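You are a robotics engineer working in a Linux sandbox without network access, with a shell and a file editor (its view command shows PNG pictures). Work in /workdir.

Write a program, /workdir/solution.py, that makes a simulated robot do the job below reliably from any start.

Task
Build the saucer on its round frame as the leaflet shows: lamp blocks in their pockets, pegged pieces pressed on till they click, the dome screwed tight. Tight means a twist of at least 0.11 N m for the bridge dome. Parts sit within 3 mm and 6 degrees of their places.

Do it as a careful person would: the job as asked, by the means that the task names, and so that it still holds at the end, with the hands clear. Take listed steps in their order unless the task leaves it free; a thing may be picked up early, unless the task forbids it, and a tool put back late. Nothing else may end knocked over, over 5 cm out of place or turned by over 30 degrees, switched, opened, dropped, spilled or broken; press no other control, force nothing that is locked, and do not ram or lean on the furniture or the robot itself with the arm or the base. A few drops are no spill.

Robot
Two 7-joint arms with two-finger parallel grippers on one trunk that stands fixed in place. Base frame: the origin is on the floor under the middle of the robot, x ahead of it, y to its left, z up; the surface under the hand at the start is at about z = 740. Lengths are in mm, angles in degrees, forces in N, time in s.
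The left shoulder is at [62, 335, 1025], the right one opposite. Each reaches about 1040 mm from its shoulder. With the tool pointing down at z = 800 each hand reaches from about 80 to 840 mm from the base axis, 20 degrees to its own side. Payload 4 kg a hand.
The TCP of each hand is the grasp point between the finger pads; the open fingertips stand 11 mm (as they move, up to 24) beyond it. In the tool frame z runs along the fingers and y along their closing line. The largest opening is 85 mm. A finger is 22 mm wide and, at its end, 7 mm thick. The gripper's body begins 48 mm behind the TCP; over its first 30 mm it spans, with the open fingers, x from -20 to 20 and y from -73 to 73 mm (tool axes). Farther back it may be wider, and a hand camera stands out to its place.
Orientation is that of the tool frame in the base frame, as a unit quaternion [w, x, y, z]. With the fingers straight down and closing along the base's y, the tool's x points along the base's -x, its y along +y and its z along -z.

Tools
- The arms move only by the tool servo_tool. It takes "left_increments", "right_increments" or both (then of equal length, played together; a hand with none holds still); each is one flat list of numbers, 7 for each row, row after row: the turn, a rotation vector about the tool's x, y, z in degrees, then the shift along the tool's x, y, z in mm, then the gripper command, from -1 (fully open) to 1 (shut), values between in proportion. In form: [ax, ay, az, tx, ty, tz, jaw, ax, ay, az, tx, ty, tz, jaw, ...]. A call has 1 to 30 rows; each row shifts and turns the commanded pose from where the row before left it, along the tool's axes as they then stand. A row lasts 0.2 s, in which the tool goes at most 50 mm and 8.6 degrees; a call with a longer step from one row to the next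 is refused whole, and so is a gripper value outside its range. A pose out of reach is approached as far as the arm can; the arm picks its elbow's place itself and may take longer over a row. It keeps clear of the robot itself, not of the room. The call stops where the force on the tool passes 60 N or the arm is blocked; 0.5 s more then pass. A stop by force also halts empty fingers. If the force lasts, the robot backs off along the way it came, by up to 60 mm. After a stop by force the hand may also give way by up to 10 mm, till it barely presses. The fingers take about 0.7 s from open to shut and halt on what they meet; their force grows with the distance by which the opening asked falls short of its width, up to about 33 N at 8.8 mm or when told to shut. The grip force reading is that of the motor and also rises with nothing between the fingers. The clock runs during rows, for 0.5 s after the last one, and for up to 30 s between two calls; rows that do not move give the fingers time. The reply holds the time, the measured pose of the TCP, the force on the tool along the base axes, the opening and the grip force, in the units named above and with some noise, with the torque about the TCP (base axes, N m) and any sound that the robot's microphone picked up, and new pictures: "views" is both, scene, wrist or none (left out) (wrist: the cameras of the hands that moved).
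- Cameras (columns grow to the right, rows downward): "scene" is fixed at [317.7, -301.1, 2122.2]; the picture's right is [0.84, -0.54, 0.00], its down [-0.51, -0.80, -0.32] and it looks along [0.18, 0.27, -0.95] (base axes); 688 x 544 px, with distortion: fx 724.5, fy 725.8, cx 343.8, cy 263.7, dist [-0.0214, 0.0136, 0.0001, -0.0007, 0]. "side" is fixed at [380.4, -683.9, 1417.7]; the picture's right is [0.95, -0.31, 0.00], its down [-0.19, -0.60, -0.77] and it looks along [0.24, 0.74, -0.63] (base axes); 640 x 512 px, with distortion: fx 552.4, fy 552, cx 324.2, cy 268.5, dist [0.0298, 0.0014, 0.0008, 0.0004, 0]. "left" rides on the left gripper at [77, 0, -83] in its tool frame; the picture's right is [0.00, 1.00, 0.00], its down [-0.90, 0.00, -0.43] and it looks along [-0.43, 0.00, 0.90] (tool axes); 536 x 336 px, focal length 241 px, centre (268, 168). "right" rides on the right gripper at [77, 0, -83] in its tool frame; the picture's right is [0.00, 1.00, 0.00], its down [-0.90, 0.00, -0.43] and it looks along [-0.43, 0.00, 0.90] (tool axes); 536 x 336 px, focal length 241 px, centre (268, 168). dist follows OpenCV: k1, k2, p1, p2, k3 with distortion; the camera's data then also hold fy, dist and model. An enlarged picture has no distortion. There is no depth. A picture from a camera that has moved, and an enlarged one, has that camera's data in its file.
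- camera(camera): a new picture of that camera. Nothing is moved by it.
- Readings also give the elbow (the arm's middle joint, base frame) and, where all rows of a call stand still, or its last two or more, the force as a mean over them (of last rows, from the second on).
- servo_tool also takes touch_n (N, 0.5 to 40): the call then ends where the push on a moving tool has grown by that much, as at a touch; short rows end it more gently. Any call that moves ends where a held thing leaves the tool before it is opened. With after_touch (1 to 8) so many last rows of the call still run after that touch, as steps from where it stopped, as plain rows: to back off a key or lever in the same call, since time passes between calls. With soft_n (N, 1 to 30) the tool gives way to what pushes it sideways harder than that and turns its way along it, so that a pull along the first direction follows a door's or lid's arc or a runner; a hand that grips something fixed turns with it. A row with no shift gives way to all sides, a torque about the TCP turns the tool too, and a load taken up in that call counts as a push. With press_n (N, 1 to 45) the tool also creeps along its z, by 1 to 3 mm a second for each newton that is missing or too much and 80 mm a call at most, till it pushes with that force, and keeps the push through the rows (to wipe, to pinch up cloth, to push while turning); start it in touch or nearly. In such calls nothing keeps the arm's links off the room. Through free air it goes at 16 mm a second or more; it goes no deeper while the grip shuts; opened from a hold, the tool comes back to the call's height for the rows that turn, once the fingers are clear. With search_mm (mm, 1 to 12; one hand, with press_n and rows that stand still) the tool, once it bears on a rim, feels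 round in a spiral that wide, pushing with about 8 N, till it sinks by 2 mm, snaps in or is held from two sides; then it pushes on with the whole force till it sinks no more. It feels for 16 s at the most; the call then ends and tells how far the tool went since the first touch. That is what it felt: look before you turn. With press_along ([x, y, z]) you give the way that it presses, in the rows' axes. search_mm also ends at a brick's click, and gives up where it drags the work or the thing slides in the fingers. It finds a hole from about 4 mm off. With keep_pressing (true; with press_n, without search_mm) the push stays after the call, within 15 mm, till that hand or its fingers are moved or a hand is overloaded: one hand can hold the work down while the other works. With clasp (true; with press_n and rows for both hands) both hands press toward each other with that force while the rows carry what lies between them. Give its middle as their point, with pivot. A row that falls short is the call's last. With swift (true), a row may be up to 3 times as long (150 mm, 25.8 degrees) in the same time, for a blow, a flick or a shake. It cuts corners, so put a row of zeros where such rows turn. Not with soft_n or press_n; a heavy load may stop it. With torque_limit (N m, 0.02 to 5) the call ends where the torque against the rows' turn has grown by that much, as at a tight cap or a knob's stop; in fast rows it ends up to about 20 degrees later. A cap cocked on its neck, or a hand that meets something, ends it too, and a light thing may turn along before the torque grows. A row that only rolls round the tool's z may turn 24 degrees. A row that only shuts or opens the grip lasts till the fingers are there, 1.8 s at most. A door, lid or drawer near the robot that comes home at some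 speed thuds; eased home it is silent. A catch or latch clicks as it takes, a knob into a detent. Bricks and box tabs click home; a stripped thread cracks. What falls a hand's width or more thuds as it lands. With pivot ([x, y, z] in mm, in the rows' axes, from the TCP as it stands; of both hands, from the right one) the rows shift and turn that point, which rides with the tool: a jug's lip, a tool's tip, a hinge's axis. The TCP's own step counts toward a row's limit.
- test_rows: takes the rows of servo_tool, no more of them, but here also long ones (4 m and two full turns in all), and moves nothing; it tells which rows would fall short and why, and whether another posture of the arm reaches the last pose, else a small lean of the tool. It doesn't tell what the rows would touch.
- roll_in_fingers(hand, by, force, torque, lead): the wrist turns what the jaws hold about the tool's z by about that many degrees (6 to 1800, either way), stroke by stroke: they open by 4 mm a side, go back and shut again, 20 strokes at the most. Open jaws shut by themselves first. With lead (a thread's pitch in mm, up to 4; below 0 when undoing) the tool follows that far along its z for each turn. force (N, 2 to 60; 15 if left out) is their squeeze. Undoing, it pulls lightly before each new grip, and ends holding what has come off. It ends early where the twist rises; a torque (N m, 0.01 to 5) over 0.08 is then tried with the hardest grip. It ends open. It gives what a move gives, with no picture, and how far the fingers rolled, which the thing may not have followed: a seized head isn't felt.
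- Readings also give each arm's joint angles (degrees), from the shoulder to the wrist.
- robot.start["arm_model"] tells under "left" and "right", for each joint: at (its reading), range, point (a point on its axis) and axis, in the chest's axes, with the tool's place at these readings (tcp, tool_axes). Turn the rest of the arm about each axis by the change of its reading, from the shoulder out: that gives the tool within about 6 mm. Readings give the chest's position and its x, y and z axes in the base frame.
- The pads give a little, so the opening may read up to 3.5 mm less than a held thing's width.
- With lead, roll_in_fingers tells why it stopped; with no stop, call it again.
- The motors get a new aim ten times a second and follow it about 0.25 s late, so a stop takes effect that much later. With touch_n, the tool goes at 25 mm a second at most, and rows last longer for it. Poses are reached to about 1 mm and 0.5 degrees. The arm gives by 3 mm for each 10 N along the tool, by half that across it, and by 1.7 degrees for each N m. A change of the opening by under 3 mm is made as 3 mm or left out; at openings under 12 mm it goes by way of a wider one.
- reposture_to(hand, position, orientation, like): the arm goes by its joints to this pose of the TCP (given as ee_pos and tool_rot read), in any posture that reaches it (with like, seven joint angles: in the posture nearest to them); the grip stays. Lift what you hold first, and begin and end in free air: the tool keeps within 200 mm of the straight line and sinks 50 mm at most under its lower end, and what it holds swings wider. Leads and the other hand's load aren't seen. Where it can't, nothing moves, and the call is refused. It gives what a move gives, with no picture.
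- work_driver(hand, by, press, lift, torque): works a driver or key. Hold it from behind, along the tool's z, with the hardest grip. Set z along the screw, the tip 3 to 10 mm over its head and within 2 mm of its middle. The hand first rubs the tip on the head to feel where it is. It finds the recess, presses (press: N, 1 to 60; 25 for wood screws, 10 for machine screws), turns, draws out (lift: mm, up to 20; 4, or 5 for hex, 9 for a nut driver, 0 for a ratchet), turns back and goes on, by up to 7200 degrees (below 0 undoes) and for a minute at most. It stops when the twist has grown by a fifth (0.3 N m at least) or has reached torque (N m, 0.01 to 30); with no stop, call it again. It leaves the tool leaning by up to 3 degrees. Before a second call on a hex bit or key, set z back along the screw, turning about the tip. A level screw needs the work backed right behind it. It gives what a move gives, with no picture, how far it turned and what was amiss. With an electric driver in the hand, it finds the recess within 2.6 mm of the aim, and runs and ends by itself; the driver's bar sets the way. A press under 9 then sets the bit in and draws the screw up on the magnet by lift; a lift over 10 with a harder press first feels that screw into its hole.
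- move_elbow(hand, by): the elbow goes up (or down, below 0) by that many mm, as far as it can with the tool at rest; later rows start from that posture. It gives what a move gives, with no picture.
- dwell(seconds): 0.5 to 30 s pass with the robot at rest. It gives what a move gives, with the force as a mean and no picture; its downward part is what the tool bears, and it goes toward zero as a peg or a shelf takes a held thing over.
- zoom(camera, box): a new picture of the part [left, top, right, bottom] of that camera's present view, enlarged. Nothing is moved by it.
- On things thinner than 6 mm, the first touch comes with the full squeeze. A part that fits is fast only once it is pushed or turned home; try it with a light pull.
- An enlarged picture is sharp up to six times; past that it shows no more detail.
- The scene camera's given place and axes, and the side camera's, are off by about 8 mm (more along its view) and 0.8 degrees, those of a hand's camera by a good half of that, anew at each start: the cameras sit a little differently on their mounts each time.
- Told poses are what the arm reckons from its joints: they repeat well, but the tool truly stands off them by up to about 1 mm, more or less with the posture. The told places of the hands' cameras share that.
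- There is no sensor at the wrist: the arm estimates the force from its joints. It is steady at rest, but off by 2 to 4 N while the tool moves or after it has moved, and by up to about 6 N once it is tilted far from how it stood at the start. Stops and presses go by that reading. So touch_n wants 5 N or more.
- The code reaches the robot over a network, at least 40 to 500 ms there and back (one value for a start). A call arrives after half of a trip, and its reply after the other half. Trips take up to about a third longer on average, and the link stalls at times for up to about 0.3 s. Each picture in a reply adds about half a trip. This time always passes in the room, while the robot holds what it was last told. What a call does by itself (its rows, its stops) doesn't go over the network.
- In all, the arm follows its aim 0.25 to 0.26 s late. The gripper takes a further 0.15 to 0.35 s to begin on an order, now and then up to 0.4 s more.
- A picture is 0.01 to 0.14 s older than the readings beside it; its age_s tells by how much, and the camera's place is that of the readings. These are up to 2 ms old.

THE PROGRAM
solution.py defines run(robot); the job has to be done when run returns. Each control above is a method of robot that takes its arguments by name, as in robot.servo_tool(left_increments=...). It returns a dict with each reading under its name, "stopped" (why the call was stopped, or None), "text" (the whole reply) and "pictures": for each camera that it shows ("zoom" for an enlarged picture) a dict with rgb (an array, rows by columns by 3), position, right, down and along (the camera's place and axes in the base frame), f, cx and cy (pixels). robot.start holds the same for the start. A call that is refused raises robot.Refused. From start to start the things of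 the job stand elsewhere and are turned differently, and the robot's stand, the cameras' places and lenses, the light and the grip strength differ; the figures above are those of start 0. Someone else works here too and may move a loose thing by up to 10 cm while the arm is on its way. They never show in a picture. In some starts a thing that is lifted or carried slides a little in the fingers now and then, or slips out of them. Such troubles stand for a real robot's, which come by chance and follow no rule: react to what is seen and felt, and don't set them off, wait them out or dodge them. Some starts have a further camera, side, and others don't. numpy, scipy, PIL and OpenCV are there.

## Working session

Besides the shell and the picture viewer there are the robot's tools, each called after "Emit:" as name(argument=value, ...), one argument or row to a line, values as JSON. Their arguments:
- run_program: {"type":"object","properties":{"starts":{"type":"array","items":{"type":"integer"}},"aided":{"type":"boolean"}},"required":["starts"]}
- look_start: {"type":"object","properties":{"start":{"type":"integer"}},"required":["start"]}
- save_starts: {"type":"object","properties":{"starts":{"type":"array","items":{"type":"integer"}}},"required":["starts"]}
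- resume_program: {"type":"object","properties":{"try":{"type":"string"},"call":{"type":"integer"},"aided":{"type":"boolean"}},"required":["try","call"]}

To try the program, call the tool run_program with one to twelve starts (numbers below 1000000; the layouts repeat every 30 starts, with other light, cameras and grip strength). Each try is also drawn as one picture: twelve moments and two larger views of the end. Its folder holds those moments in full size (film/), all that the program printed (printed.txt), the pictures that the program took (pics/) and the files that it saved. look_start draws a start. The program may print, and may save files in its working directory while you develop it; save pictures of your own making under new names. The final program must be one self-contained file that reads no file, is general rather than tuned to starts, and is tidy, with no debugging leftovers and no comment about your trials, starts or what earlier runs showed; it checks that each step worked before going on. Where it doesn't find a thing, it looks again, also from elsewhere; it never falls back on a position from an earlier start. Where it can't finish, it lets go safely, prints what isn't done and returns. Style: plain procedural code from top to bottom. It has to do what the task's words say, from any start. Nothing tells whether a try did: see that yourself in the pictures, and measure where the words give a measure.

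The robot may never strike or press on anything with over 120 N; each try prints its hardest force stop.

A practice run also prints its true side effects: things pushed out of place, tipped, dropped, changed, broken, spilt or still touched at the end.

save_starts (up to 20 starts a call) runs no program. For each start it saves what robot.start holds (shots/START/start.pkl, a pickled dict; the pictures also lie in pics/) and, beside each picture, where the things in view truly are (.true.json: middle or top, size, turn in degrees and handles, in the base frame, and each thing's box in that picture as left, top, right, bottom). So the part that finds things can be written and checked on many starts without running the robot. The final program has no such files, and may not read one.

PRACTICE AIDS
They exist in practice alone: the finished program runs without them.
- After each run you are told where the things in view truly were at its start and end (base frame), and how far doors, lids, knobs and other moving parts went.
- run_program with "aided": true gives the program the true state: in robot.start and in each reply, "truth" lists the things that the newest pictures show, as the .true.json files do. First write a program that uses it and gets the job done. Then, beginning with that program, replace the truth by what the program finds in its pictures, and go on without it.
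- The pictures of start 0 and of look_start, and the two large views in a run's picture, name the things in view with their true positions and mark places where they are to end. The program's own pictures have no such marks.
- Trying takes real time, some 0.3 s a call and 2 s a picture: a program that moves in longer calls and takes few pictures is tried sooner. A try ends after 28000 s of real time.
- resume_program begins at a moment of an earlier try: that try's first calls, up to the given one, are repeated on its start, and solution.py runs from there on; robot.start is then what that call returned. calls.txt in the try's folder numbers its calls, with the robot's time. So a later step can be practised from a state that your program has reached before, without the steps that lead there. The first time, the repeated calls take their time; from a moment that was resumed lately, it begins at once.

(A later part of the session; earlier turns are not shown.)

```bash
cd /workdir && cat src/10_geom.py src/20_arm.py src/30_move.py
```

```text
"""Builds the saucer model on its frame, in the order of the leaflet.

Every part is found and measured with the hand cameras by fitting its edges.  Poses are 4 x 4
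matrices in the base frame; lengths are in mm, angles in degrees.
"""
import functools
import itertools

import cv2
import numpy as np
from scipy import ndimage
from scipy.spatial import cKDTree
from scipy.spatial.transform import Rotation

HANDS = ("left", "right")
UP = np.array([0.0, 0.0, 1.0])
S = {}  # all that is known about the robot and the table in this run


class Failed(Exception):
    """A step that did not work."""


def attempt(step, *arguments):
    """Takes a step and tells whether it worked.  If not, it prints why."""
    try:
        step(*arguments)
    except Failed as trouble:
        print(trouble)
        return False
    return True


# ---------------------------------------------------------------- poses

def unit(v):
    return np.asarray(v, float) / max(np.linalg.norm(v), 1e-9)


def turn(vector):
    """The pose that turns by a rotation vector."""
    T = np.eye(4)
    T[:3, :3] = cv2.Rodrigues(np.radians(np.asarray(vector, float)))[0]
    return T


def yaw(angle):
    return turn([0, 0, angle])


def shift(x, y=None, z=None):
    T = np.eye(4)
    T[:3, 3] = x if y is None else (x, y, z)
    return T


def inv(T):
    I = np.eye(4)
    I[:3, :3] = T[:3, :3].T
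    I[:3, 3] = -T[:3, :3].T @ T[:3, 3]
    return I


def apply(T, points):
    return np.asarray(points, float) @ T[:3, :3].T + T[:3, 3]


def placed(T, position):
    """The orientation of T at another position."""
    T = T.copy()
    T[:3, 3] = position
    return T


def about(point, vector):
    """The motion that turns by a rotation vector about a point."""
    return shift(point) @ turn(vector) @ shift(-np.asarray(point, float))


def rotvec(T):
    return Rotation.from_matrix(T[:3, :3]).as_rotvec(degrees=True)


def angle_between(a, b):
    return np.degrees(np.arctan2(np.linalg.norm(np.cross(a, b)), np.dot(a, b)))


def tilt(T):
    """How far the z axis of a pose leans from the vertical."""
    return angle_between(T[:3, 2], UP)


def heading(v):
    return np.degrees(np.arctan2(v[1], v[0]))


def wrap(angle, period=360):
    return (angle + period / 2) % period - period / 2


def polar(r, angle, z=0.0):
    r, angle, z = np.broadcast_arrays(r, np.radians(angle), z)
    return np.stack([r * np.cos(angle), r * np.sin(angle), z], -1).astype(float)


def blend(A, B, share):
    """The pose that lies a share of the way from A to B."""
    return placed(A @ turn(share * rotvec(inv(A) @ B)), A[:3, 3] + share * (B[:3, 3] - A[:3, 3]))


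def distance(A, B):
    """How far apart two poses are, in mm and in degrees."""
    return np.linalg.norm(A[:3, 3] - B[:3, 3]), np.linalg.norm(rotvec(inv(A) @ B))


DOWN = turn([0, 180, 0])  # fingers down, camera towards the robot


# ---------------------------------------------------------------- arm model

LEAN = 6  # how far the elbows are kept leaning outwards


def joints(hand):
    return np.array(S["reply"][hand + "_joint angles"], float)


def forward(hand, q):
    """The tool pose at joint angles q, with a point on each joint and its axis."""
    model = S["arms"][hand]
    T, points, axes = S["chest"], [], []
    for point, axis, angle in zip(model["point"], model["axis"], q - model["at"]):
        points.append(T[:3, :3] @ point + T[:3, 3])
        axes.append(T[:3, :3] @ axis)
        step = turn(axis * angle)
        step[:3, 3] = point - step[:3, :3] @ point
        T = T @ step
    return T @ model["tool"], np.array(points), np.array(axes)


def elbow_lean(hand, q):
    """How far the elbow leans outwards from the top of its circle."""
    points = forward(hand, q)[1]
    along = unit(points[5] - points[1])
    top = unit(UP - along * along[2])
    out = np.cross(top, along) * (1 if hand == "left" else -1)
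    return np.degrees(np.arctan2((points[3] - points[1]) @ out, (points[3] - points[1]) @ top))


def joint_step(hand, q, goal, lean=None):
    """One least-squares step of the joints towards a pose, and the miss before it."""
    T, points, axes = forward(hand, q)
    error = np.r_[(goal[:3, 3] - T[:3, 3]) / 1000, np.radians(rotvec(goal @ inv(T)))]
    J = np.r_[np.cross(axes, (T[:3, 3] - points) / 1000).T, axes.T]
    step = np.degrees(J.T @ np.linalg.solve(J @ J.T + 1e-5 * np.eye(6), error))
    if lean is not None:
        free = np.linalg.svd(J)[2][-1]
        now = elbow_lean(hand, q)
        rate = elbow_lean(hand, q + free) - now
        step = step + free * np.clip((lean - now) * rate / (rate ** 2 + 0.02), -15, 15)
    return q + step * min(1, 25 / max(np.abs(step).max(), 1e-9)), np.linalg.norm(error)


def joint_room(hand, q):
    """The smallest distance of a joint from the end of its range."""
    low, high = S["arms"][hand]["range"].T
    return min((q - low).min(), (high - q).min(), q[3] - 8)


def within_reach(hand, T, spare=0):
    arm = S["arms"][hand]
    span = np.linalg.norm(T[..., :3, 3] - arm["hand_length"] * T[..., :3, 2] - arm["shoulder"], axis=-1)
    return (265 < span) & (span < arm["length"] - 5 - spare)


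def posture(hand, T):
    """Joint angles with the elbow up that put the tool at T, or None."""
    if not within_reach(hand, T):
        return None
    arm = S["arms"][hand]
    wrist = T[:3, 3] - arm["hand_length"] * T[:3, 2]
    q = np.array([0.0, 35, 0, 75, 0, 65, 0])
    side = forward(hand, q)[2][0, 2]
    q[0] = side * heading(wrist - arm["shoulder"])
    now, _, axes = forward(hand, q)
    q[6] = rotvec(T @ inv(now)) @ axes[6]
    for _ in range(25):
        before = q
        q, miss = joint_step(hand, q, T, LEAN)
        if miss < 1e-3 and np.abs(q - before).max() < 0.5:
            q[6] = wrap(q[6])
            return q
    return None


def follow(hand, q, poses, lean=LEAN):
    """The joint angles after the tool has gone through the poses, and the least room on the way.

    Without a lean, the elbow wanders as it does when the arm is left to itself.
    """
    room, start = joint_room(hand, q), forward(hand, q)[0]
    for goal in poses:
        mm, degrees = distance(start, goal)
        count = int(max(mm / 60, degrees / 20)) + 1
        for share in np.arange(1, count + 1) / count:
            T = blend(start, goal, share)
            if not within_reach(hand, T):
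                return q, -90.0
            for _ in range(4):
                q, miss = joint_step(hand, q, T, lean)
                if miss < 0.01:
                    break
            room = min(room, joint_room(hand, q))
        start = goal
    return q, room


def read_arms(start):
    S["chest"] = shift(start["chest position"])
    S["chest"][:3, :3] = np.array(start["chest axes"]).T
    S["arms"] = {}
    for hand in HANDS:
        told = start["arm_model"][hand]
        arm = {key: np.array(told[key], float) for key in ("at", "range", "point")}
        arm["axis"] = np.array([unit(axis) for axis in told["axis"]])
        arm["tool"] = shift(told["tcp"])
        arm["tool"][:3, :3] = Rotation.from_matrix(np.array(told["tool_axes"]).T).as_matrix()
        shoulder, elbow, wrist = arm["point"][[1, 3, 5]]
        arm["shoulder"] = apply(S["chest"], shoulder)
        arm["length"] = np.linalg.norm(elbow - shoulder) + np.linalg.norm(wrist - elbow)
        arm["hand_length"] = np.linalg.norm(told["tcp"] - wrist)
        S["arms"][hand] = arm


# ---------------------------------------------------------------- moving

def tool(hand):
    """The measured pose of a hand's TCP."""
    w, x, y, z = S["reply"][hand + "_tool_rot"]
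    T = shift(S["reply"][hand + "_ee_pos"])
    T[:3, :3] = Rotation.from_quat([x, y, z, w]).as_matrix()
    return T


def gap(hand):
    return S["reply"][hand + "_finger_gap"]


def force(hand):
    return np.array(S["reply"][hand + "_ft_force"], float)


def call(name, **arguments):
    """Runs a control of the robot and keeps its readings."""
    try:
        reply = getattr(S["robot"], name)(**arguments)
    except S["robot"].Refused as refusal:
        raise Failed(f"{name} was refused: {refusal}")
    S["reply"] = {**S["reply"], **reply}
    sounds = [line for line in reply["text"].splitlines() if line.startswith("heard")]
    S["heard"] += sounds
    S["popped"] |= any("pop" in sound for sound in sounds)
    log(name, arguments, reply)  # dev
    return reply


def send(hand, rows, **options):
    """Plays rows of (turn, shift) with the present opening.  Returns the last reply."""
    jaw = float(np.clip(1 - S["opening"][hand] / 42.5, -1, 1))
    for first in range(0, len(rows), 30):
        flat = [float(v) for row in rows[first:first + 30] for v in (*row, jaw)]
        reply = call("servo_tool", **{hand + "_increments": flat}, views="none", **options)
        if reply["stopped"]:
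            break
    return reply


def still(count):
    return [np.zeros(6)] * count


def move(hand, poses, step=45.0, rest=0, opening=None, **options):
    """Takes the tool straight through the poses.  Tells whether it got to the last one."""
    if opening is not None:
        S["opening"][hand] = opening
    rows, start = [], S["aim"][hand]
    for goal in poses:
        mm, degrees = distance(start, goal)
        if mm < 0.01 and degrees < 0.01:
            continue
        count = int(max(mm / step, degrees / min(8.0, step / 3))) + 1
        stops = [blend(start, goal, i / count) for i in range(count + 1)]
        rows += [np.r_[rotvec(D), D[:3, 3]] for D in (inv(a) @ b for a, b in zip(stops, stops[1:]))]
        start = goal
    reply = send(hand, rows + still(rest) or still(1), **options)
    mm, degrees = distance(tool(hand), start)
    arrived = not reply["stopped"] and mm < 4 and degrees < 2
    S["aim"][hand] = start if arrived else tool(hand)
    return arrived


def routes(start, goal):
    """The two ways round from one tool pose to another, each as a list of poses."""
    lean_a, lean_b = (turn(unit(np.cross(-UP, T[:3, 2])) * angle_between(-UP, T[:3, 2])) for T in (start, goal))
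    from_yaw, to_yaw = (heading((inv(L) @ T)[:3, 0]) for L, T in ((lean_a, start), (lean_b, goal)))
    short = wrap(to_yaw - from_yaw)
    for angle in (short, short - np.copysign(360, short)):
        count = int(abs(angle) / 60) + 1
        yield [placed(blend(lean_a, lean_b, s) @ yaw(s * angle) @ inv(lean_a) @ start,
                      start[:3, 3] + s * (goal[:3, 3] - start[:3, 3]))
               for s in np.arange(1, count + 1) / count]


def best_route(hand, q, start, goal):
    """The route that keeps the joints in their ranges: its poses, the last joint angles, the room."""
    best = None
    for poses in routes(start, goal):
        end, room = follow(hand, q, poses)
        if best is None or room > best[2] + 1:
            best = poses, end, room
        if room > 12:
            break
    return best


def raise_elbow(hand):
    """Brings the elbow back towards the top of its circle where it has wandered off."""
    points, lean = forward(hand, joints(hand))[1], elbow_lean(hand, joints(hand))
    along = unit(points[5] - points[1])
    radius = np.linalg.norm(np.cross(points[3] - points[1], along)) * np.hypot(*along[:2])
    rise = radius * (np.cos(np.radians(LEAN)) - np.cos(np.radians(lean)))
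    if abs(lean) > 18 and rise > 4:
        call("move_elbow", hand=hand, by=float(rise))


def swing(hand, poses, rest=0, **options):
    """Takes the tool through many poses, in stretches between which the elbow is brought back up."""
    while poses:
        raise_elbow(hand)
        q, count = joints(hand), 0
        while count < len(poses) and (count < 4 or count > len(poses) - 3 or abs(elbow_lean(hand, q)) < 26):
            q = follow(hand, q, poses[count:count + 1], None)[0]
            count += 1
        stretch, poses = poses[:count], poses[count:]
        if not move(hand, stretch, rest=0 if poses else rest, **options) and S["reply"]["stopped"]:
            raise Failed("the arm was stopped on its way")


def relief(known, cell, spread):
    """A function that tells how high some known points stand under other points, within a spread of cells."""
    heights = np.full((2000 // cell, 2000 // cell), S["table"])

    def cells(points):
        return tuple(np.clip((points[..., i] + 1000 * i) / cell, 0, len(heights) - 1).astype(int) for i in (0, 1))

    np.maximum.at(heights, cells(known), known[:, 2])
    heights = ndimage.maximum_filter(heights, spread)
    return lambda points: heights[cells(points)]


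def over_things(poses, points):
    """A path in short steps, each raised till some points that ride with the tool pass over all that is known."""
    path = poses[:1]
    for start, goal in zip(poses, poses[1:]):
        mm, degrees = distance(start, goal)
        count = int(max(mm / 22, degrees / 7.5)) + 1
        path += [blend(start, goal, (i + 1) / count) for i in range(count)]
    under = relief(obstacles(), 5, 7)
    heights = [T[2, 3] + max((under(apply(T, points)) + 12 - apply(T, points)[:, 2]).max(), 0) for T in path]
    return [placed(T, [*T[:2, 3], z]) for T, z in zip(path, ndimage.maximum_filter1d(heights, 3))]


def travel(hand, goal, height=0.0, load=(), **options):
    """Goes to a pose through free air, no lower than a height, and tells whether it got there.

    The load is points of a thing in the hand.
    """
    start = S["aim"][hand]
    lifted = [placed(T, [*T[:2, 3], max(T[2, 3], height)]) for T in (start, goal)]
    q = follow(hand, joints(hand), lifted[:1])[0]
    poses, _, room = best_route(hand, q, *lifted)
    if room < 2 and posture(hand, lifted[1]) is not None and reposture(hand, goal):
        poses, lifted[0] = lifted[1:], S["aim"][hand]
    opening = max(gap(hand), options.get("opening", 0))
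    poses = over_things(lifted[:1] + poses, np.concatenate([hand_points(opening), np.reshape(load, (-1, 3))]))
    swing(hand, poses + [goal], **options)
    arrived = distance(tool(hand), goal)[0] < 10
    if not arrived:
        S["missed"][hand].append(goal)
        note("!! fell short", hand, distance(tool(hand), goal)[0], joints(hand))  # dev
    return arrived


def reposture(hand, goal):
    """Swings the arm by its joints to its usual posture, well above a pose."""
    here = S["aim"][hand]
    move(hand, [placed(here, [*here[:2, 3], max(here[2, 3], S["table"] + 200)])])
    above = placed(goal, [*goal[:2, 3], max(goal[2, 3], S["table"] + 200)])
    for _ in range(8):
        q = posture(hand, above)
        if q is not None:
            x, y, z, w = Rotation.from_matrix(above[:3, :3]).as_quat()
            try:
                call("reposture_to", hand=hand, position=above[:3, 3].tolist(),
                     orientation=[float(w), float(x), float(y), float(z)], like=np.clip(q, -174, 174).tolist())
            except Failed:
                return False
            S["aim"][hand] = tool(hand)
            return True
        above = shift(-15 * unit(above[:3, 3] - S["arms"][hand]["shoulder"])) @ above
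    return False
```

```bash
cd /workdir && cat src/70_survey.py
```

```text
# ---------------------------------------------------------------- the table

def mosaic(views, z, hidden=()):
    """The tints of the whole table on a level grid, each from the picture that looks steepest on it.

    What no picture shows is left blank, and so are hidden things, each given by its points.
    """
    grid = level_grid((200, -720), (1000, 720), 2.0, z)
    values, nearest = np.full(grid.shape, np.nan, np.float32), np.full(grid.shape[:2], np.inf)
    for view in views:
        seen, _, shown = level_view(view, grid, 2.0)
        for points in hidden:
            seen[covered(view, grid, points)] = np.nan
        off = np.where(shown, np.linalg.norm(grid - camera_pose(view)[:3, 3], axis=2), np.inf)
        values[off < nearest] = seen[off < nearest]
        nearest = np.minimum(off, nearest)
    return grid, values


def large_patches(mask, cells):
    labels = ndimage.label(mask)[0]
    return mask & (np.bincount(labels.ravel()) > cells)[labels]


def find_mat(views):
    grid, values = mosaic(views, S["table"] + MAT)
    green = large_patches(ndimage.binary_opening(likeness(values, "mat") > 0.4, iterations=2), 1500)
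    if not green.any():
        raise Failed("the mat was not found")
    centre, size, angle = cv2.minAreaRect(grid[green][:, :2].astype(np.float32))
    if abs(wrap(angle, 180)) > 45:
        size, angle = size[::-1], angle + 90
    S["mat"] = {"pose": shift(*centre, S["table"] + MAT) @ yaw(wrap(angle, 180)), "half": np.array(size) / 2 + 1.5}


def see_mat(views, thing):
    """Measures the mat's edge next to a thing.  The opposite edge stays where it is."""
    mat, hiding = S["mat"], [(solid_of(thing), thing["pose"])]
    solid = build([block([(*mat["half"], -MAT), (*mat["half"], 0)], "mat")], cell=1.2)
    starts = [shift(mm, mm, 0) @ mat["pose"] for mm in (0, -2.5, 2.5)]
    pose, met, _ = max((fit(solid, start, views, (3, 2, 1), (2, 2, 0.3, 0.01, 0.01, 0.02), hiding) for start in starts),
                       key=lambda result: result[1])
    place = apply(inv(mat["pose"]), middle(thing))[:2]
    gone = (inv(mat["pose"]) @ pose)[:2, 3] * (np.abs(place) > mat["half"] - solid_of(thing)["size"] - 15)
    note("mat", met, gone)  # dev
    if met > 0.5:
        mat.update(pose=mat["pose"] @ shift(*gone / 2, 0), half=mat["half"] + np.sign(place) * gone / 2)


def on_mat(points, margin=0.0):
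    return (np.abs(apply(inv(S["mat"]["pose"]), points)[..., :2]) < S["mat"]["half"] + margin).all(-1)


def on_frame(points, margin=0.0):
    return np.linalg.norm(points[..., :2] - S["frame"][:2, 3], axis=-1) < 118 + margin


def on_post(point):
    return on_frame(point, 7 - 118)


def solid_of(thing):
    return S["solids"][thing["name"]]


def middle(thing):
    return apply(thing["pose"], solid_of(thing)["centre"])


def loose_points(ignored=None):
    return [apply(thing["pose"], solid_of(thing)["points"]) for thing in S["loose"] if thing is not ignored]


def obstacles(ignored=None):
    """Points on all that is known to stand on the table, except for one loose thing."""
    points = loose_points(ignored) + [S["leaflet"]]
    if "frame" in S:
        points += [apply(S["frame"], S["solids"]["frame"]["points"][::2]),
                   apply(S["mat"]["pose"], block([(*S["mat"]["half"], 0)], "mat")["rings"][0])]
    return np.concatenate(points)


def find_leaflet(views):
    """Finds the foot of the leaflet behind the mat.  Keeps points on its face, which leans back.

    Unless the bare table shows beside an end, it is taken to go on there to its full width.
    """
    grid, values = mosaic(views, S["table"])
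    beyond = apply(inv(S["mat"]["pose"]), grid)[..., 0] > S["mat"]["half"][0] + 20
    paper = ndimage.binary_closing(beyond & (likeness(values, "cream") > 0.3), iterations=2)
    paper = large_patches(ndimage.binary_opening(paper), 900)
    columns = np.nonzero(paper.any(0))[0]
    if len(columns) < 40:
        return
    foot = grid[paper.argmax(0)[columns], columns]
    lines = [(foot[i], unit(foot[i + len(foot) // 4] - foot[i])) for i in range(0, 3 * len(foot) // 4, 4)]
    near = max((np.abs(np.cross(foot - at, along)[:, 2]) < 4 for at, along in lines), key=np.sum)
    foot = max(np.split(foot[near], np.nonzero(np.diff(foot[near, 1]) > 50)[0] + 1), key=len)
    centre = foot.mean(0)
    along = np.linalg.svd(foot - centre)[2][0]
    along *= np.sign(along[1])
    seen, ends = (foot - centre) @ along, []
    for way, end in ((-1, seen.min()), (1, seen.max())):
        beside = np.linalg.norm(grid - (centre + (end + 30 * way) * along + 12 * np.cross(along, UP)), axis=2) < 10
        bare = (likeness(values[beside], "wood") > 0.3).sum() > 60
        ends.append(end + way * (10 if bare else max(LEAFLET - np.ptp(seen), 10)))
    a, b = np.meshgrid(np.arange(*ends, 8), np.arange(0, 300, 8))
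    S["leaflet"] = centre + a.reshape(-1, 1) * along + b.reshape(-1, 1) * apply(turn(25 * along), UP)


def parking(hand):
    return placed(yaw(180) @ DOWN, [340, 400 if hand == "left" else -400, S["table"] + 250])


def park(hand):
    travel(hand, parking(hand), S["table"] + 150, opening=85)
    S["busy"].discard(hand)


def other_hand(hand):
    return HANDS[hand == "left"]


def use(hand):
    """Takes the other hand out of the way."""
    if other_hand(hand) in S["busy"]:
        park(other_hand(hand))
    S["busy"].add(hand)


def overview(hand, low):
    """Pictures of a hand's half of the table from high above, or from lower down and other places."""
    side, views = 1 if hand == "left" else -1, []
    stations = [(680, side * 230, 400, 25.5), (440, side * 230, 400, 25.5), (400, side * 230, 400, 0)]
    if low:
        x, y = S["mat"]["pose"][:2, 3] if "mat" in S else (520, 0)
        stations = [(x + ahead, y + side * out, 290, 25.5) for out in (70, 330) for ahead in (-190, -30, 130)]
    use(hand)
    for x, y, height, lean in stations:
        camera = placed(yaw(180) @ turn([0, lean, 0]) @ DOWN @ MOUNT, [x, y, S["table"] + height])
        travel(hand, camera @ inv(MOUNT), rest=3, opening=85)
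        views += [picture(hand, box) for box in ([0, 10, 290, 192], [246, 10, 536, 192])]
    park(hand)
    return views


def adjust_mount(hand, views):
    """Corrects a camera's mount and the frame's pose together, so that all pictures show the frame in one place."""
    solid, rows, misses = S["solids"]["frame"], [], []
    for view in views:
        camera = camera_pose(view)
        starts = around(S["frame"], 9) + [shift(far * camera[:3, 2]) @ S["frame"] for far in (-14, 14)]
        pose, met, information = best_fit(solid, starts, [view], (7, 5, 3, 2, 1, 0.5), (10, 10, 10, 1, 1, 2))
        if met < 0.6:
            continue
        centre = apply(pose, solid["centre"])
        lever = np.radians(np.cross(camera[:3, :3].T, centre - camera[:3, 3]).T)
        J = np.block([[camera[:3, :3], lever, -np.eye(3), np.zeros((3, 3))],
                      [np.zeros((3, 3)), camera[:3, :3], np.zeros((3, 3)), -np.eye(3)]])
        noise = np.linalg.inv(information) + np.diag([0.2, 0.2, 0.2, 0.05, 0.05, 0.05]) ** 2
        weigh = np.linalg.cholesky(np.linalg.inv(noise)).T
        rows.append(weigh @ J)
        misses.append(weigh @ np.r_[apply(S["frame"], solid["centre"]) - centre, rotvec(S["frame"] @ inv(pose))])
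    count = len(rows)
    rows.append(np.diag(1 / np.array([5, 5, 7, 0.5, 0.5, 0.5, 20, 20, 3, 0.1, 0.1, 5])))
    step = np.linalg.lstsq(np.concatenate(rows), np.concatenate(misses + [np.zeros(12)]), rcond=None)[0]
    note(hand, count, step, (np.concatenate(rows) @ step - np.concatenate(misses + [np.zeros(12)])).std())  # dev
    S["mount"][hand] = S["mount"][hand] @ shift(step[:3]) @ turn(step[3:6])
    S["frame"] = nudged(solid, S["frame"], step[6:])
    return count


def calibrate(hand):
    """Finds how a hand's camera sits on its mount, from pictures of the frame taken from several sides."""
    aim, views = S["frame"][:3, 3] + 35 * unit((S["arms"][hand]["shoulder"] - S["frame"][:3, 3]) * [1, 1, 0]), []
    for facing, lean, roll, far in ((180, 25.5, 0, 250), (180, -5, 0, 215), (100, 0, 0, 215), (100, 30, 0, 235),
                                    (180, 10, 22, 225), (180, 10, -22, 225), (260, 30, 0, 235), (260, 0, 0, 215)):
        travel(hand, leaned_into_reach(hand, about(aim, [roll, 0, 0]) @ looking(aim, far, facing, lean), aim), rest=3)
        views.append(picture_of(hand, [aim], 85))
        keep("calib", views[-1])  # dev
    park(hand)
    if adjust_mount(hand, views) < 4:
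        adjust_mount(hand, views)
    if adjust_mount(hand, views) < 4:
        raise Failed("the frame could not be measured")


def vacant(ignored=None):
    """A test for points of the work area where no known thing lies."""
    things = cKDTree(np.concatenate(loose_points(ignored) + [np.zeros((1, 3))])[:, :2])
    pockets = [apply(S["frame"] @ step["seat"], S["pieces"]["lamp"][0]["rings"][0])
               for step in S["steps"] if step["name"] == "lamp" and step["done"]]
    fixed = cKDTree(np.concatenate(pockets + [S["leaflet"], np.zeros((1, 3))])[:, :2])

    def test(points):
        behind_front = apply(inv(S["mat"]["pose"]), points)[:, 0] > -S["mat"]["half"][0] - APRON
        return (on_mat(points, WALL - 10) & behind_front & (things.query(points[:, :2], distance_upper_bound=5)[0] > 4)
                & (fixed.query(points[:, :2], distance_upper_bound=10)[0] > 9))

    return test


def forget(thing):
    S["loose"] = [other for other in S["loose"] if other is not thing]


def viewpoints(hand, centre, far, facing):
    """Two tool poses from which a point shows from above and from one side, or none if the hand has no room."""
    poses = []
    for lean in (25.5, -3):
        for roll in (0, 15, -15, 30, -30):
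            options = [about(centre, [roll, 0, 0]) @ looking(centre, far, facing + turned, lean)
                       for turned in (0, 60, -60, 100, -100, 180)]
            options = [leaned_into_reach(hand, T, centre) for T in options]
            options = [T for T in options if clearance(T, 85, S["leaflet"]) > 19 and comfortable(hand, T)]
            if options:
                break
        else:
            return []
        sights = [(T @ MOUNT)[:3, 2] for T in poses + options]
        poses.append(max(options, key=lambda T: min(angle_between(sights[0], (T @ MOUNT)[:3, 2]), 22 * len(poses))))
    return poses


def close_views(thing, margin=22):
    """Two close pictures of a thing, by the nearer hand if it has room."""
    centre, size = middle(thing), solid_of(thing)["size"]
    lying = thing["name"] in MARKS and 45 < tilt(thing["pose"]) < 135
    facing = 180 + lying * wrap(heading(thing["pose"][:3, 2]), 180)
    spans = {hand: np.linalg.norm(centre - S["arms"][hand]["shoulder"]) - 90 * (hand in S["busy"]) for hand in HANDS}
    views = []
    for hand in sorted(HANDS, key=spans.get):
        for T in viewpoints(hand, centre, 175 + size / 2, facing):
            use(hand)
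            travel(hand, T, S["table"] + 110, rest=3, opening=85)
            views.append(picture_of(hand, [centre], size + margin))
        if views:
            break
    return views


def best_match(thing, views, reach):
    """The pose near its last place at which some pictures show a thing best, and how well.

    If the usual lies fit only in part, or the thing has fallen, all lies are tried.
    """
    name, centre, free = thing["name"], middle(thing), vacant(thing)
    others = relief(np.concatenate(loose_points(thing) + [np.zeros((1, 3))]), 4, 3)

    def bettered(best, poses):
        for score, pose in sorted((refined(name, pose, views) for pose in poses), key=lambda entry: -entry[0]):
            place = apply(pose, solid_of(thing)["centre"])
            if score > best[0] + 0.02 and place[2] > others(place):
                return score, pose
        return best

    found = search(name, views, lambda points: free(points) & (np.hypot(*(points - centre)[:, :2].T) < reach), 8, 8)
    best = max(found + [refined(name, thing["pose"], views)], key=lambda entry: entry[0])
    best = bettered(best, lookalikes(name, best[1]))
    if views and (best[0] < 0.85 if name in S["dropped"] else 0.45 < best[0] < 0.76):
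        tumbled = bettered(best, tumbled_guesses(thing, views, reach)[:80])
        tumbled = bettered(tumbled, lookalikes(name, tumbled[1]))
        note("tumbled", best[0], tumbled[0], tilt(tumbled[1]))  # dev
        best = tumbled if tumbled[0] > 0.72 else best
    return best


def inspect(thing, fallen=False):
    """Looks at a loose thing closely and brings its pose up to date.  Tells whether it is there."""
    name, solid, centre = thing["name"], solid_of(thing), middle(thing)
    reach = 50 if fallen else 28
    views = close_views(thing, reach - 6)
    before = dict(thing)  # dev
    score, pose = best_match(thing, views, reach)
    keep("inspect", name, views, [(score, pose)], before, fallen, [t for t in S["loose"] if t is not thing])  # dev
    note("inspect", name, views and views[0]["hand"], score, apply(pose, solid["centre"]), tilt(pose), "FALLEN" * fallen, apply(pose, solid["centre"]) - centre)  # dev
    if score < (0.72 if solid["size"] > 25 and on_frame(apply(pose, solid["centre"]), 20) else 0.62):
        return False
    pose = levelled(solid, fit(solid, pose, views, (1, 0.5), (1, 1, 1, 3, 3, 3))[0], 15 if name == "dome" else 5)
    if name in ROUND:
        pose = pose @ yaw(heading(-pose[2, :3]) if tilt(pose) > 3 else -heading(pose[:3, 0]))
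    thing["pose"] = pose
    if on_mat(centre, solid["size"] + 12) and not on_mat(centre, -solid["size"]):
        see_mat(views, thing)
    return True


def missing(name):
    return sum(step["name"] == name for step in steps_left()) - sum(thing["name"] == name for thing in S["loose"])


def find_kind(name, views, fallen, doubted):
    """Adds the things of one name to the loose ones, from the table or from the frame.

    What the pictures leave in doubt is looked at closely.  The places where that showed nothing are added to a list.
    """
    free = vacant()
    found = search(name, views, lambda points: free(points) & (on_frame(points) == fallen), 6 + 4 * missing(name), 4)
    keep("found", name, found)  # dev
    most = len(doubted) + 2
    for score, pose in found:
        thing = {"name": name, "pose": pose, "troubles": 0}
        place = middle(thing)
        if not missing(name) or score < 0.4 or len(doubted) == most:
            break
        if vacant()(place[None])[0] and all(np.linalg.norm(place - other) > 20 for other in doubted):
            if (score > 0.7 and name != "lamp" and not fallen) or inspect(thing):
                S["loose"].append(thing)
                note("found", name, score, middle(thing), tilt(thing["pose"]))  # dev
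            else:
                doubted.append(place)


def odd_places(views):
    """The middles of the patches that are neither mat nor table nor a known thing, the largest first."""
    known = loose_points() + [S["leaflet"], apply(S["frame"], S["solids"]["frame"]["points"])]
    grid, values = mosaic(views, S["table"] + MAT, known)
    odd = (likeness(values, "mat") < 0.05) & (likeness(values, "wood") < 0.05) & on_mat(grid, WALL - 25)
    odd &= apply(inv(S["mat"]["pose"]), grid)[..., 0] > -S["mat"]["half"][0] - 30
    labels, count = ndimage.label(ndimage.binary_closing(ndimage.binary_opening(odd, np.ones((3, 3))), iterations=5))
    patches = sorted((grid[labels == label + 1] for label in range(count)), key=len, reverse=True)
    return [patch.mean(0) for patch in patches]


def find_at(name, place, fallen=False):
    """Looks closely for a missing thing at a place, and adds it to the loose ones if it is there."""
    thing = {"name": name, "pose": shift(place - S["solids"][name]["centre"]), "troubles": 0}
    if missing(name) and (fallen or vacant()(place[None])[0]) and inspect(thing, fallen):
        S["loose"].append(thing)
        note("found at odd place", name, middle(thing), tilt(thing["pose"]))  # dev


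def find_parts(views):
    """Makes the list of loose things anew: by their shapes, then at odd patches, and last on the frame."""
    S["loose"], doubted = [], {name: [] for name in KIT}
    for name in 2 * KIT:
        if missing(name):
            find_kind(name, views, False, doubted[name])
    for place, name in itertools.product(odd_places(views)[:4], KIT):
        find_at(name, place)
    for name in KIT:
        if missing(name):
            find_kind(name, views, True, doubted[name])
    all_over = apply(S["frame"], [25 * UP, *polar(85, range(0, 360, 45), 25)])
    for name, place in itertools.product(sorted(S["dropped"]), all_over):
        find_at(name, place, fallen=True)


def find_frame(views):
    """Fits each guess to its own picture, as the cameras may not be measured yet.  It may be off by some ribs."""
    solid, found = S["solids"]["frame"], []
    rough = [(*guess, view) for view in views for guess in guesses("frame", view, lambda points: on_mat(points, -20))]
    for _, pose, view in sorted(rough, key=lambda guess: -guess[0])[:4]:
        starts = [shift(far * unit(pose[:3, 3] - camera_pose(view)[:3, 3])) @ pose for far in (0, -15, 15)]
        pose = max((fit(solid, start, [view], (10, 7, 5, 3, 2, 1), (10, 10, 15, 0.5, 0.5, 5)) for start in starts),
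                   key=lambda result: result[1])[0]
        found += [refined("frame", pose @ yaw(56 * ribs), [view], (3, 2, 1)) for ribs in range(-3, 4)]
    score, pose = max(found, key=lambda entry: entry[0], default=(0, None))
    if score < 0.5:
        raise Failed("the frame was not found")
    note("found frame", score, pose[:3, 3], heading(pose[:3, 0]), max([0] + [f[0] for f in found if distance(f[1], pose)[1] > 20]))  # dev
    S["frame"] = shift(*pose[:2, 3], S["table"] + MAT) @ yaw(heading(pose[:3, 0]))


def look_over(low=False):
    """Finds the frame and all loose things again."""
    views = overview("left", low) + overview("right", low)
    keep("survey", [dict(v) for v in views])  # dev
    find_frame(views)
    find_parts(views)


def survey(low):
    """The first look at the table, in which the cameras' mounts are measured too."""
    views = overview("left", low) + overview("right", low)
    keep("survey", [dict(v) for v in views])  # dev
    S["cast"] = {hand: colour_cast([view for view in views if view["hand"] == hand]) for hand in HANDS}
    find_mat(views)
    find_frame(views)
    for hand in HANDS:
        calibrate(hand)
    S["table"] = S["frame"][2, 3] - MAT
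    for view in views:
        view.pop("plans", None)
    find_mat(views)
    find_leaflet(views)
    find_parts(views)
```

```bash
cd /workdir && cat src/50_shapes.py src/55_gripper.py src/40_cam.py
```

```text
# ---------------------------------------------------------------- shapes


def piece(rings, colour, cut=0):
    """Outlines stacked from bottom to top.  With cut 1 it is a hollow from above, with -1 from below."""
    return {"rings": np.array(rings, float), "colour": colour, "cut": cut}


def drum(profile, colour, cut=0):
    """A round piece from a list of (radius, height)."""
    angles = np.linspace(0, 360, max(24, int(2.2 * np.max(profile, 0)[0])), endpoint=False)
    return piece([polar(r, angles, z) for r, z in profile], colour, cut)


def block(profile, colour, cut=0):
    """A square piece from a list of (half length, half width, height)."""
    along, across = (np.linspace(-1, 1, max(2, int(half)), endpoint=False) for half in profile[0][:2])
    x = np.r_[along, 1 + 0 * across, -along, -1 + 0 * across]
    y = np.r_[-1 + 0 * along, across, 1 + 0 * along, -across]
    return piece([np.c_[a * x, b * y, z + 0 * x] for a, b, z in profile], colour, cut)


def sector(inner, outer, half, low, high, colour, cut=0):
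    """A piece of a ring about the saucer's axis.  Its heights are functions of the radius."""
    side = np.linspace(inner, outer, int((outer - inner) / 2.2), endpoint=False)
    out, back = (np.linspace(-half, half, int(r * half / 65) + 2, endpoint=False) for r in (outer, inner))
    r = np.r_[side, outer + 0 * out, inner + outer - side, inner + 0 * back]
    angle = np.r_[-half + 0 * side, out, half + 0 * side, -back]
    return piece([polar(r, angle, low(r)), polar(r, angle, high(r))], colour, cut)


def moved(T, *pieces):
    return [{**p, "rings": apply(T, p["rings"])} for p in pieces]


def units(vectors):
    return vectors / np.maximum(np.linalg.norm(vectors, axis=-1, keepdims=True), 1e-9)


def mesh(p):
    """The edges of a piece as rows of (middle, stretch, normal, other normal), and its side faces."""
    rings = p["rings"] * [1, 1, -1] if p["cut"] < 0 else p["rings"]
    rings = rings[::-1] if p["cut"] < 0 else rings
    along = np.roll(rings, -1, 1) - rings
    middles = rings + along / 2
    rise = np.diff(rings, axis=0)
    sides = units(np.cross(along[1:] + along[:-1], np.diff(middles, axis=0))) * (-1 if p["cut"] else 1)
    faces = np.concatenate([0 * sides[:1] - UP, sides, 0 * sides[:1] + UP])
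    edges = [np.stack([middles, along, faces[:-1], faces[1:]], -2).reshape(-1, 4, 3)]
    spots = []
    for band, normals in enumerate(sides):
        count = int(np.abs(rise[band, :, 2]).max() / 2.5 + 0.7)
        for share in (np.arange(count) + 0.5) / max(count, 1):
            points = rings[band] + share * rise[band]
            edges.append(np.stack([points, rise[band] / count, np.roll(normals, 1, 0), normals], 1))
            spots.append(np.stack([points + along[band] / 2, normals], 1))
    edges, spots = np.concatenate(edges), np.concatenate(spots + [np.zeros((0, 2, 3))])
    flip = [1, 1, -1 if p["cut"] < 0 else 1]
    return edges * flip, spots * flip


def cells_of(solid, points):
    """Where points, in a solid's own frame, lie on its height maps."""
    cells = ((points[..., :2] - solid["low"][:2]) / solid["cell"] + 0.5).astype(int)
    cells = np.clip(cells, 0, np.array(solid["top"].shape) - 1)
    return cells[..., 0], cells[..., 1]


def contains(solid, points):
    cells = cells_of(solid, points)
    return (points[..., 2] < solid["top"][cells]) & (points[..., 2] > solid["bottom"][cells])


def height_maps(pieces, x, y, cell):
    """The heights of the top and the bottom of some pieces on a grid, and the colours of both."""
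    heights, paint = np.stack([0 * x - 99, 0 * x + 99]), np.zeros((2, *x.shape), np.uint8)
    for p in pieces:
        for ring in p["rings"]:
            outline = np.round((ring[:, 1::-1] - [y.min(), x.min()]) / cell * 16).astype(np.int32)
            where = np.nonzero(cv2.fillPoly(np.zeros(x.shape, np.uint8), [outline], 1, shift=4))
            radii = np.hypot(ring[:, 0], ring[:, 1])
            z = np.interp(np.hypot(x[where], y[where]), np.sort(radii), ring[np.argsort(radii), 2])
            for side, way in enumerate((1, -1)):
                changed = (p["cut"] != -way) & ((z - heights[side][where]) * (-way if p["cut"] else way) > 0)
                heights[side][where] = np.where(changed, z, heights[side][where])
                paint[side][where] = np.where(changed, COLOURS.index(p["colour"]), paint[side][where])
    return heights, paint


def build(pieces, cell=0.4):
    """A solid: its height maps on a grid, the edges that may show, and spots of its surface with their colours."""
    corners = np.concatenate([p["rings"].reshape(-1, 3) for p in pieces])
    low, high = corners.min(0) - 2.5 * cell, corners.max(0) + 2.5 * cell
    x, y = np.meshgrid(*(np.arange(low[i], high[i], cell) for i in (0, 1)), indexing="ij")
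    (top, bottom), paints = height_maps(pieces, x, y, cell)
    solid, filled = {"low": low, "high": high, "cell": cell, "top": top, "bottom": bottom}, top > bottom

    meshes = [mesh(p) for p in pieces]
    edges = np.concatenate([m[0] for m in meshes])
    steep = np.where(np.abs(edges[:, 2:3, 2]) < np.abs(edges[:, 3:4, 2]), edges[:, 2], edges[:, 3])
    flat = (edges[:, 2] + edges[:, 3] - steep)[:, 2:] * UP
    bent = (edges[:, 2] * edges[:, 3]).sum(1) < 0.99999
    solid["edges"] = edges[bent & ~contains(solid, edges[:, 0] + 1.75 * cell * steep - 0.03 * flat)]

    spots, colours = [], []
    for z, paint, way in zip((top, bottom), paints, (1, -1)):
        plain = (cv2.dilate(paint, np.ones((5, 5))) == cv2.erode(paint, np.ones((5, 5)))) & filled
        plain &= (np.indices(x.shape) % int(np.clip(np.sqrt(plain.sum() / 300), 3, 10)) == 0).all(0)
        spots.append(np.stack([np.c_[x[plain], y[plain], z[plain]], np.tile(way * UP, (plain.sum(), 1))], 1))
        colours.append(paint[plain])
    spots = np.concatenate(spots + [m[1] for m in meshes])
    colours = np.concatenate(colours + [np.full(len(m[1]), COLOURS.index(p["colour"])) for m, p in zip(meshes, pieces)])
    bare = ~contains(solid, spots[:, 0] + 1.75 * cell * spots[:, 1])
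    solid["spots"], solid["colours"] = spots[bare], colours[bare]
    solid["points"] = np.concatenate([solid["edges"][:, 0], solid["spots"][:, 0]])
    areas = cell ** 2 * np.array([np.bincount(paint[filled], minlength=len(COLOURS)) for paint in paints])
    solid["areas"] = {COLOURS[c]: areas[0, c] or areas[1, c] for c in np.unique(solid["colours"])}
    solid["centre"] = np.array([x[filled].mean(), y[filled].mean(), (top + bottom)[filled].mean() / 2])
    solid["size"] = np.linalg.norm(solid["points"] - solid["centre"], axis=1).max()
    return solid


# ---------------------------------------------------------------- the kit

# log(red / green) and log(blue / green), the spread of each, and the range of log brightness against the mat's
TINTS = {"grey": (0.02, -0.01, 0.17, 0.17, -0.1, 1.5), "black": (0.05, 0, 0.25, 0.25, -5, 0.25),
         "white": (0.02, 0, 0.15, 0.15, 0.7, 3), "cream": (0.05, -0.15, 0.15, 0.2, 0.4, 3),
         "amber": (0.2, -0.9, 0.35, 1.0, 0.2, 3), "metal": (0.1, -0.1, 0.3, 0.3, -1, 3),
         "red": (0.95, -0.1, 0.4, 0.4, -0.7, 1), "beacon": (1.15, -0.05, 0.9, 0.3, -1.5, 2),
         "orange": (0.62, -0.85, 0.33, 0.33, -0.1, 1.2), "yellow": (0.24, -1.3, 0.45, 0.45, 0, 1.2),
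         "green": (-0.65, -0.56, 0.23, 0.23, -0.5, 0.7), "teal": (-0.68, 0.04, 0.23, 0.23, -0.2, 1),
         "blue": (-0.39, 0.59, 0.25, 0.25, -0.4, 0.8), "purple": (0.37, 0.56, 0.3, 0.3, -0.2, 1),
         "board": (-0.5, -0.38, 0.55, 0.4, -0.7, 0.9), "diode": (0.06, -0.27, 0.15, 0.25, 0.2, 3),
         "dome": (-0.45, 0.35, 0.3, 0.3, -0.8, 1.2), "mat": (-0.41, -0.19, 0.15, 0.15, -1.5, 0.6),
         "wood": (0.25, -0.32, 0.18, 0.18, -3, 3), "shade": (0.03, -0.02, 0.2, 0.2, -3, 0.5)}
COLOURS = list(TINTS)
FLOOR, DECK = 3.0, 8.0  # the frame's floor and the top of its ribs
PANELS = {"yellow": 96, "blue": 152, "red": 40, "black": -40, "orange": -96, "green": -152}
HULLS = {"teal": -68, "white": 180, "purple": 68}
# the radius and the two angles at which a piece has its pegs
PEGS = {"yellow": (94, -17.5, 21), "blue": (94, -21, 21), "red": (94, -14, 21),
        "black": (94, -21, 15), "orange": (94, -17.5, 15), "green": (94, -14, 15),
        "teal": (50, -36, 36), "white": (50, -29, 36), "purple": (50, -22, 36)}
KIT = ["yellow panel", "blue panel", "red panel", "orange panel", "green panel", "teal hull", "purple hull",
       "black panel", "white hull", "tower", "board", "dome", "beacon", "wedge", "lamp"]  # the most distinct first
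ROUND = ("tower", "dome", "beacon")
# What marks one end of a thing: spots on the mark, spots beside it, the way that end faces, and the tints that differ.
# A lamp block has yellow lights on top; the beacon and the tower have a dark hollow below.
MARKS = {"lamp": ([[x, 0, 12.2] for x in (-7, 0, 7)], [[x, y, 12.2] for x in (-7, 0, 7) for y in (-3.2, 3.2)],
                  UP, [0, 1, 0]),
         "beacon": (polar(0.8, range(0, 360, 120)), polar(4.8, range(0, 360, 60)), -UP, [0, 0, 0.4]),
         "tower": (polar(22, range(0, 360, 30)), polar(25.7, range(0, 360, 30)), -UP, [0, 0, 0.4])}
POCKET = 94.5  # the radius at which the lamps sit
MAT = 10.0  # the mat's thickness
WALL = 210.0  # how far the table reaches beyond the mat's left edge; there is a wall
APRON = 40.0  # how far it reaches beyond the mat's front edge
LEAFLET = 430.0  # the leaflet's width


def at_height(z):
    return lambda r: z + 0 * r


def vault(inner, outer, high, drop, extra=0.0):
    """The top of a deck piece, which falls away towards its rim."""
    return lambda r: high + extra - drop * np.clip((r - inner) / (outer - inner), 0, 1) ** 1.6


def frame_pieces():
    pieces = [drum([(118, 0), (118, DECK)], "grey"), drum([(111, FLOOR), (111, DECK)], "grey", 1),
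              drum([(76, FLOOR), (76, DECK)], "grey"), drum([(67, FLOOR), (67, DECK)], "grey", 1),
              drum([(32, FLOOR), (32, DECK)], "grey"), drum([(2.9, DECK), (2.9, 52.2), (2.1, 53)], "metal")]
    for angle in (12, 68, 124, 180, -124, -68, -12):
        pieces += moved(yaw(angle) @ shift(72, 0, 0), block([(42, 2.6, FLOOR), (42, 2.6, DECK)], "grey"))
    bosses = [(PEGS[colour][0], angle + a) for colour, angle in {**PANELS, **HULLS}.items() for a in PEGS[colour][1:]]
    for r, angle in bosses + [(52, 0), (83, 0)]:
        pieces += moved(shift(polar(r, angle)), drum([(5.2, FLOOR), (5.2, DECK)], "grey"),
                        drum([(1.8, DECK), (1.8, DECK + 5), (1.2, DECK + 6)], "grey"))
    for y in (-14, 14):
        pieces += moved(shift(4.8, y, 0), drum([(1.8, DECK), (1.8, DECK + 3), (1.2, DECK + 3.5)], "grey"))
    for colour, angle in PANELS.items():
        pieces += moved(shift(polar(81.5, angle)), drum([(5.2, FLOOR), (5.2, FLOOR + 0.1)], colour))
        pieces += moved(pocket_seat(angle), block([(14.4, 6.4, 0), (14.4, 6.4, 4.6)], "grey"),
                        block([(12.5, 5.0, 0), (13.3, 5.3, 4.6)], "grey", 1))
    for colour, angle in HULLS.items():
        pieces += moved(shift(polar(50, angle + 14)), drum([(5.2, FLOOR), (5.2, FLOOR + 0.1)], colour))
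    return pieces


def pocket_seat(angle):
    return yaw(angle) @ shift(POCKET, 0, FLOOR) @ yaw(90)


def lamp_pieces():
    pieces = [block([(12, 4.5, 0), (12, 4.5, 12)], "cream")]
    for x in (-7, 0, 7):
        pieces += moved(shift(x, 0, 0), drum([(2.1, 12), (2.1, 12.6)], "amber"))
    return pieces


def panel_pieces(colour):
    top = 72, 117, 14.7, 5.6
    return [sector(72, 117, 27.5, at_height(0), vault(*top), "grey"),
            sector(76.5, 92.5, 11, vault(*top), vault(*top, 0.4), colour)]


def hull_pieces(colour):
    top = 28, 71, 28, 4
    return [sector(28, 71, 55.5, at_height(0), vault(*top), "grey"),
            sector(35.7, 47.8, 36.4, vault(*top), vault(*top, 0.4), colour)]


def wedge_pieces():
    return [sector(28, 117, 11.5, at_height(0), vault(28, 117, 28, 8), "grey"),
            *moved(shift(92, 0, 0), block([(19.8, 12.9, 20), (19.8, 12.9, 33.5)], "grey")),
            *moved(shift(90, 0, 0), drum([(2.4, 33.5), (2.4, 41.6)], "grey"))]


def board_pieces():
    pieces = [drum([(23, 8), (23, 9.6)], "board"), drum([(8, 9.6), (8, 19)], "black"),
              drum([(3.45, 8), (3.45, 19)], "black", 1)]
    for x, y, r in ((4.8, -14, 4), (4.8, 14, 4), (17, 0, 3), (-17, 0, 3)):
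        pieces += moved(shift(x, y, 0), drum([(r, 0), (r, 8)], "black"))
    pieces += moved(shift(-16.5, 0, 0), block([(3.5, 7, 9.6), (3.5, 7, 14.9)], "white"))
    for angle in range(-120, 121, 40):
        pieces += moved(yaw(angle) @ shift(18, 0, 0), block([(1.5, 2, 9.6), (1.5, 2, 11)], "diode"))
    return pieces


def tower_pieces():
    return [drum([(26.5, 0), (27, 0.5), (27, 34.6), (25, 36.6)], "grey"), drum([(3.4, 34), (3.4, 36.6)], "black", 1)]


def dome_pieces():
    cap = [(19.4 * np.sin(a), 19.4 * np.cos(a) - 2.4) for a in np.radians(np.linspace(50.2, 4, 8))]
    return [drum([(15.2, 0), (16, 0.8), (16, 9.3)], "metal"), drum(cap, "dome")]


def beacon_pieces():
    return [drum([(6.9, 0), (6.9, 12.2), (6.1, 13)], "beacon")]


def sockets(places, height):
    return [part for place in places for part in moved(
        shift(place), drum([(4.2, 0), (4.2, height)], "grey"), drum([(2.2, 0), (2.2, 6)], "grey", -1))]


def underside(name):
    """The hollows and sockets that show only from below."""
    colour, _, shape = name.rpartition(" ")
    if colour:
        inner, outer, half, height = (72, 117, 27.5, 7.5) if shape == "panel" else (28, 71, 55.5, 22)
        back = 2 / np.sin(np.radians(half))
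        hollow = sector(inner + 2 - back, outer - 2 - back, half, at_height(0), at_height(height), "grey", -1)
        return moved(shift(back, 0, 0), hollow) + sockets(polar(PEGS[colour][0], PEGS[colour][1:]), height)
    if name == "wedge":
        hollow = sector(20.5, 105.5, 11.5, at_height(0), at_height(18), "grey", -1)
        return moved(shift(9.5, 0, 0), hollow) + sockets(polar([52, 83], 0), 18)
    holes = {"tower": (24.7, 34, "shade"), "dome": (3, 8, "metal"), "beacon": (2.6, 8, "beacon")}
    radius, height, colour = holes.get(name, (0, 0, ""))
    return [drum([(radius, 0), (radius, height)], colour, -1)] if radius else []


def seat_of(name):
    """A thing's place in the frame's own axes."""
    places = {"dome": (0, 0, DECK + 36.6), "beacon": (90, 0, DECK + 33.7)}
    return yaw({**PANELS, **HULLS}.get(name.split()[0], 0)) @ shift(*places.get(name, (0, 0, DECK)))


def steps():
    """The leaflet's steps in their order."""
    names = ["board", *(colour + " panel" for colour in PANELS), *(colour + " hull" for colour in HULLS),
             "wedge", "tower", "dome", "beacon"]
    places = [("lamp", pocket_seat(angle)) for angle in PANELS.values()] + [(name, seat_of(name)) for name in names]
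    return [{"name": name, "seat": seat, "done": False, "fast": False, "chances": 16} for name, seat in places]


def steps_left():
    return [step for step in S["steps"] if not step["done"]]


def make_solids():
    pieces = {"frame": frame_pieces(), "lamp": lamp_pieces(), "board": board_pieces(), "wedge": wedge_pieces(),
              "tower": tower_pieces(), "dome": dome_pieces(), "beacon": beacon_pieces()}
    pieces.update({colour + " panel": panel_pieces(colour) for colour in PANELS})
    pieces.update({colour + " hull": hull_pieces(colour) for colour in HULLS})
    S["pieces"] = pieces
    S["solids"] = {name: build(pieces[name]) for name in pieces}
    for name in filter(underside, pieces):
        closed = S["solids"][name]
        S["solids"][name] = build(pieces[name] + underside(name))
        S["solids"][name].update(closed=closed, centre=closed["centre"], size=closed["size"])


def as_seen(solid, pose, eye):
    """A solid without its hollows, unless the eye is under its base."""
    return solid.get("closed", solid) if (eye - pose[:3, 3]) @ pose[:3, 2] > 0 else solid


# ---------------------------------------------------------------- the gripper's shape

def fingertip(opening):
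    """How far the fingertips stand beyond the TCP."""
    return np.sqrt(57.5 ** 2 - (opening / 2 - 5.7) ** 2) - 33


def gripper_boxes(opening):
    """The hand as boxes (lowest corner, highest corner) in the tool frame, from the fingertips upwards."""
    tip, pad = fingertip(opening), opening / 2
    finger = [[[-11, pad, tip - 20], [11, pad + 7.5, tip]],
              [[-13.5, pad, tip - 40], [13.5, pad + 15, tip - 20]],
              [[-19, pad, -78], [19, pad + 33, tip - 40]]]
    boxes = [[[a[0], min(s * a[1], s * b[1]), a[2]], [b[0], max(s * a[1], s * b[1]), b[2]]]
             for a, b in finger for s in (1, -1)]
    body = [[[-20, -pad - 1, -78], [20, pad + 1, -48]], [[-20, -68, -105], [20, 68, -60]],
            [[-58, -42, -125], [42, 42, -72]], [[-46, -46, -330], [46, 46, -125]]]
    cameras = [[[35, -16, -125], [104, 16, -74]], [[30, -48, -190], [82, 48, -125]]]
    return np.array(boxes + body + cameras, float)


def hand_points(opening):
    """Points all over the hand, in the tool frame."""
    points = []
    for low, high in gripper_boxes(opening):
        counts = np.ceil((high - low) / 10).astype(int)
        shares = np.argwhere(np.ones(counts + 1)) / counts
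        points.append(low + (high - low) * shares[((shares == 0) | (shares == 1)).any(1)])
    return np.concatenate(points)

# ---------------------------------------------------------------- cameras

MOUNT = shift(77, 0, -83) @ turn([0, -25.5, 0]) @ yaw(90)  # a hand camera in its tool frame
WIDTH, HEIGHT, FOCAL = 536, 336, 240.7


def camera_pose(view):
    return view["tool"] @ S["mount"][view["hand"]]


def project(view, points):
    """The pixels of points in the base frame."""
    d = apply(inv(camera_pose(view)), points)
    return view["centre"] + view["f"] * d[..., :2] / np.maximum(d[..., 2:], 1)


def picture(hand, box):
    """An enlarged picture of a part of a hand camera's view."""
    shot = S["robot"].zoom(camera=hand, box=[float(v) for v in box])["pictures"]["zoom"]
    told = shift(shot["position"])
    told[:3, :3] = Rotation.from_matrix(np.stack([shot["right"], shot["down"], shot["along"]], 1)).as_matrix()
    return {"hand": hand, "tool": told @ inv(MOUNT), "read": tool(hand), "gap": gap(hand), "rgb": shot["rgb"],
            "f": shot["f"], "centre": np.array([shot["cx"], shot["cy"]]) - 0.5}


def picture_of(hand, points, margin):
    """A picture that takes in some points and a margin around them, as far as the camera's view allows."""
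    size = np.array([WIDTH, HEIGHT])
    whole = {"hand": hand, "tool": tool(hand), "f": FOCAL, "centre": size / 2}
    pixels = project(whole, points)
    spare = margin * FOCAL / np.linalg.norm(np.mean(points, 0) - camera_pose(whole)[:3, 3])
    low, high = np.clip(pixels.min(0) - spare, 0, size), np.clip(pixels.max(0) + spare, 0, size)
    extent = size * np.clip(((high - low) / size).max(), 0.17, 1)
    corner = np.clip((low + high - extent) / 2, 0, size - extent)
    return picture(hand, np.round([*corner, *(corner + extent)]))


def looking(point, far, facing, lean=25.5):
    """The tool pose whose camera has a point a little above the middle of its view.

    With the usual lean the camera looks straight down; facing is the tool's yaw.
    """
    T = yaw(facing) @ turn([0, lean, 0]) @ DOWN
    sight = (T @ MOUNT)[:3, :3] @ unit([0, -0.12, 1])
    return placed(T @ MOUNT, point - far * sight) @ inv(MOUNT)


def leaned_into_reach(hand, T, point, most=45):
    """A tool pose tipped about a point towards the shoulder, or away from it, until the arm gets there."""
    axis = unit(np.cross(UP, S["arms"][hand]["shoulder"] - T[:3, 3]))
    for angle in sorted(range(-most, most + 1, 3), key=abs):
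        tipped = about(point, angle * axis) @ T
        if within_reach(hand, tipped, 12):
            return tipped
    return T
```

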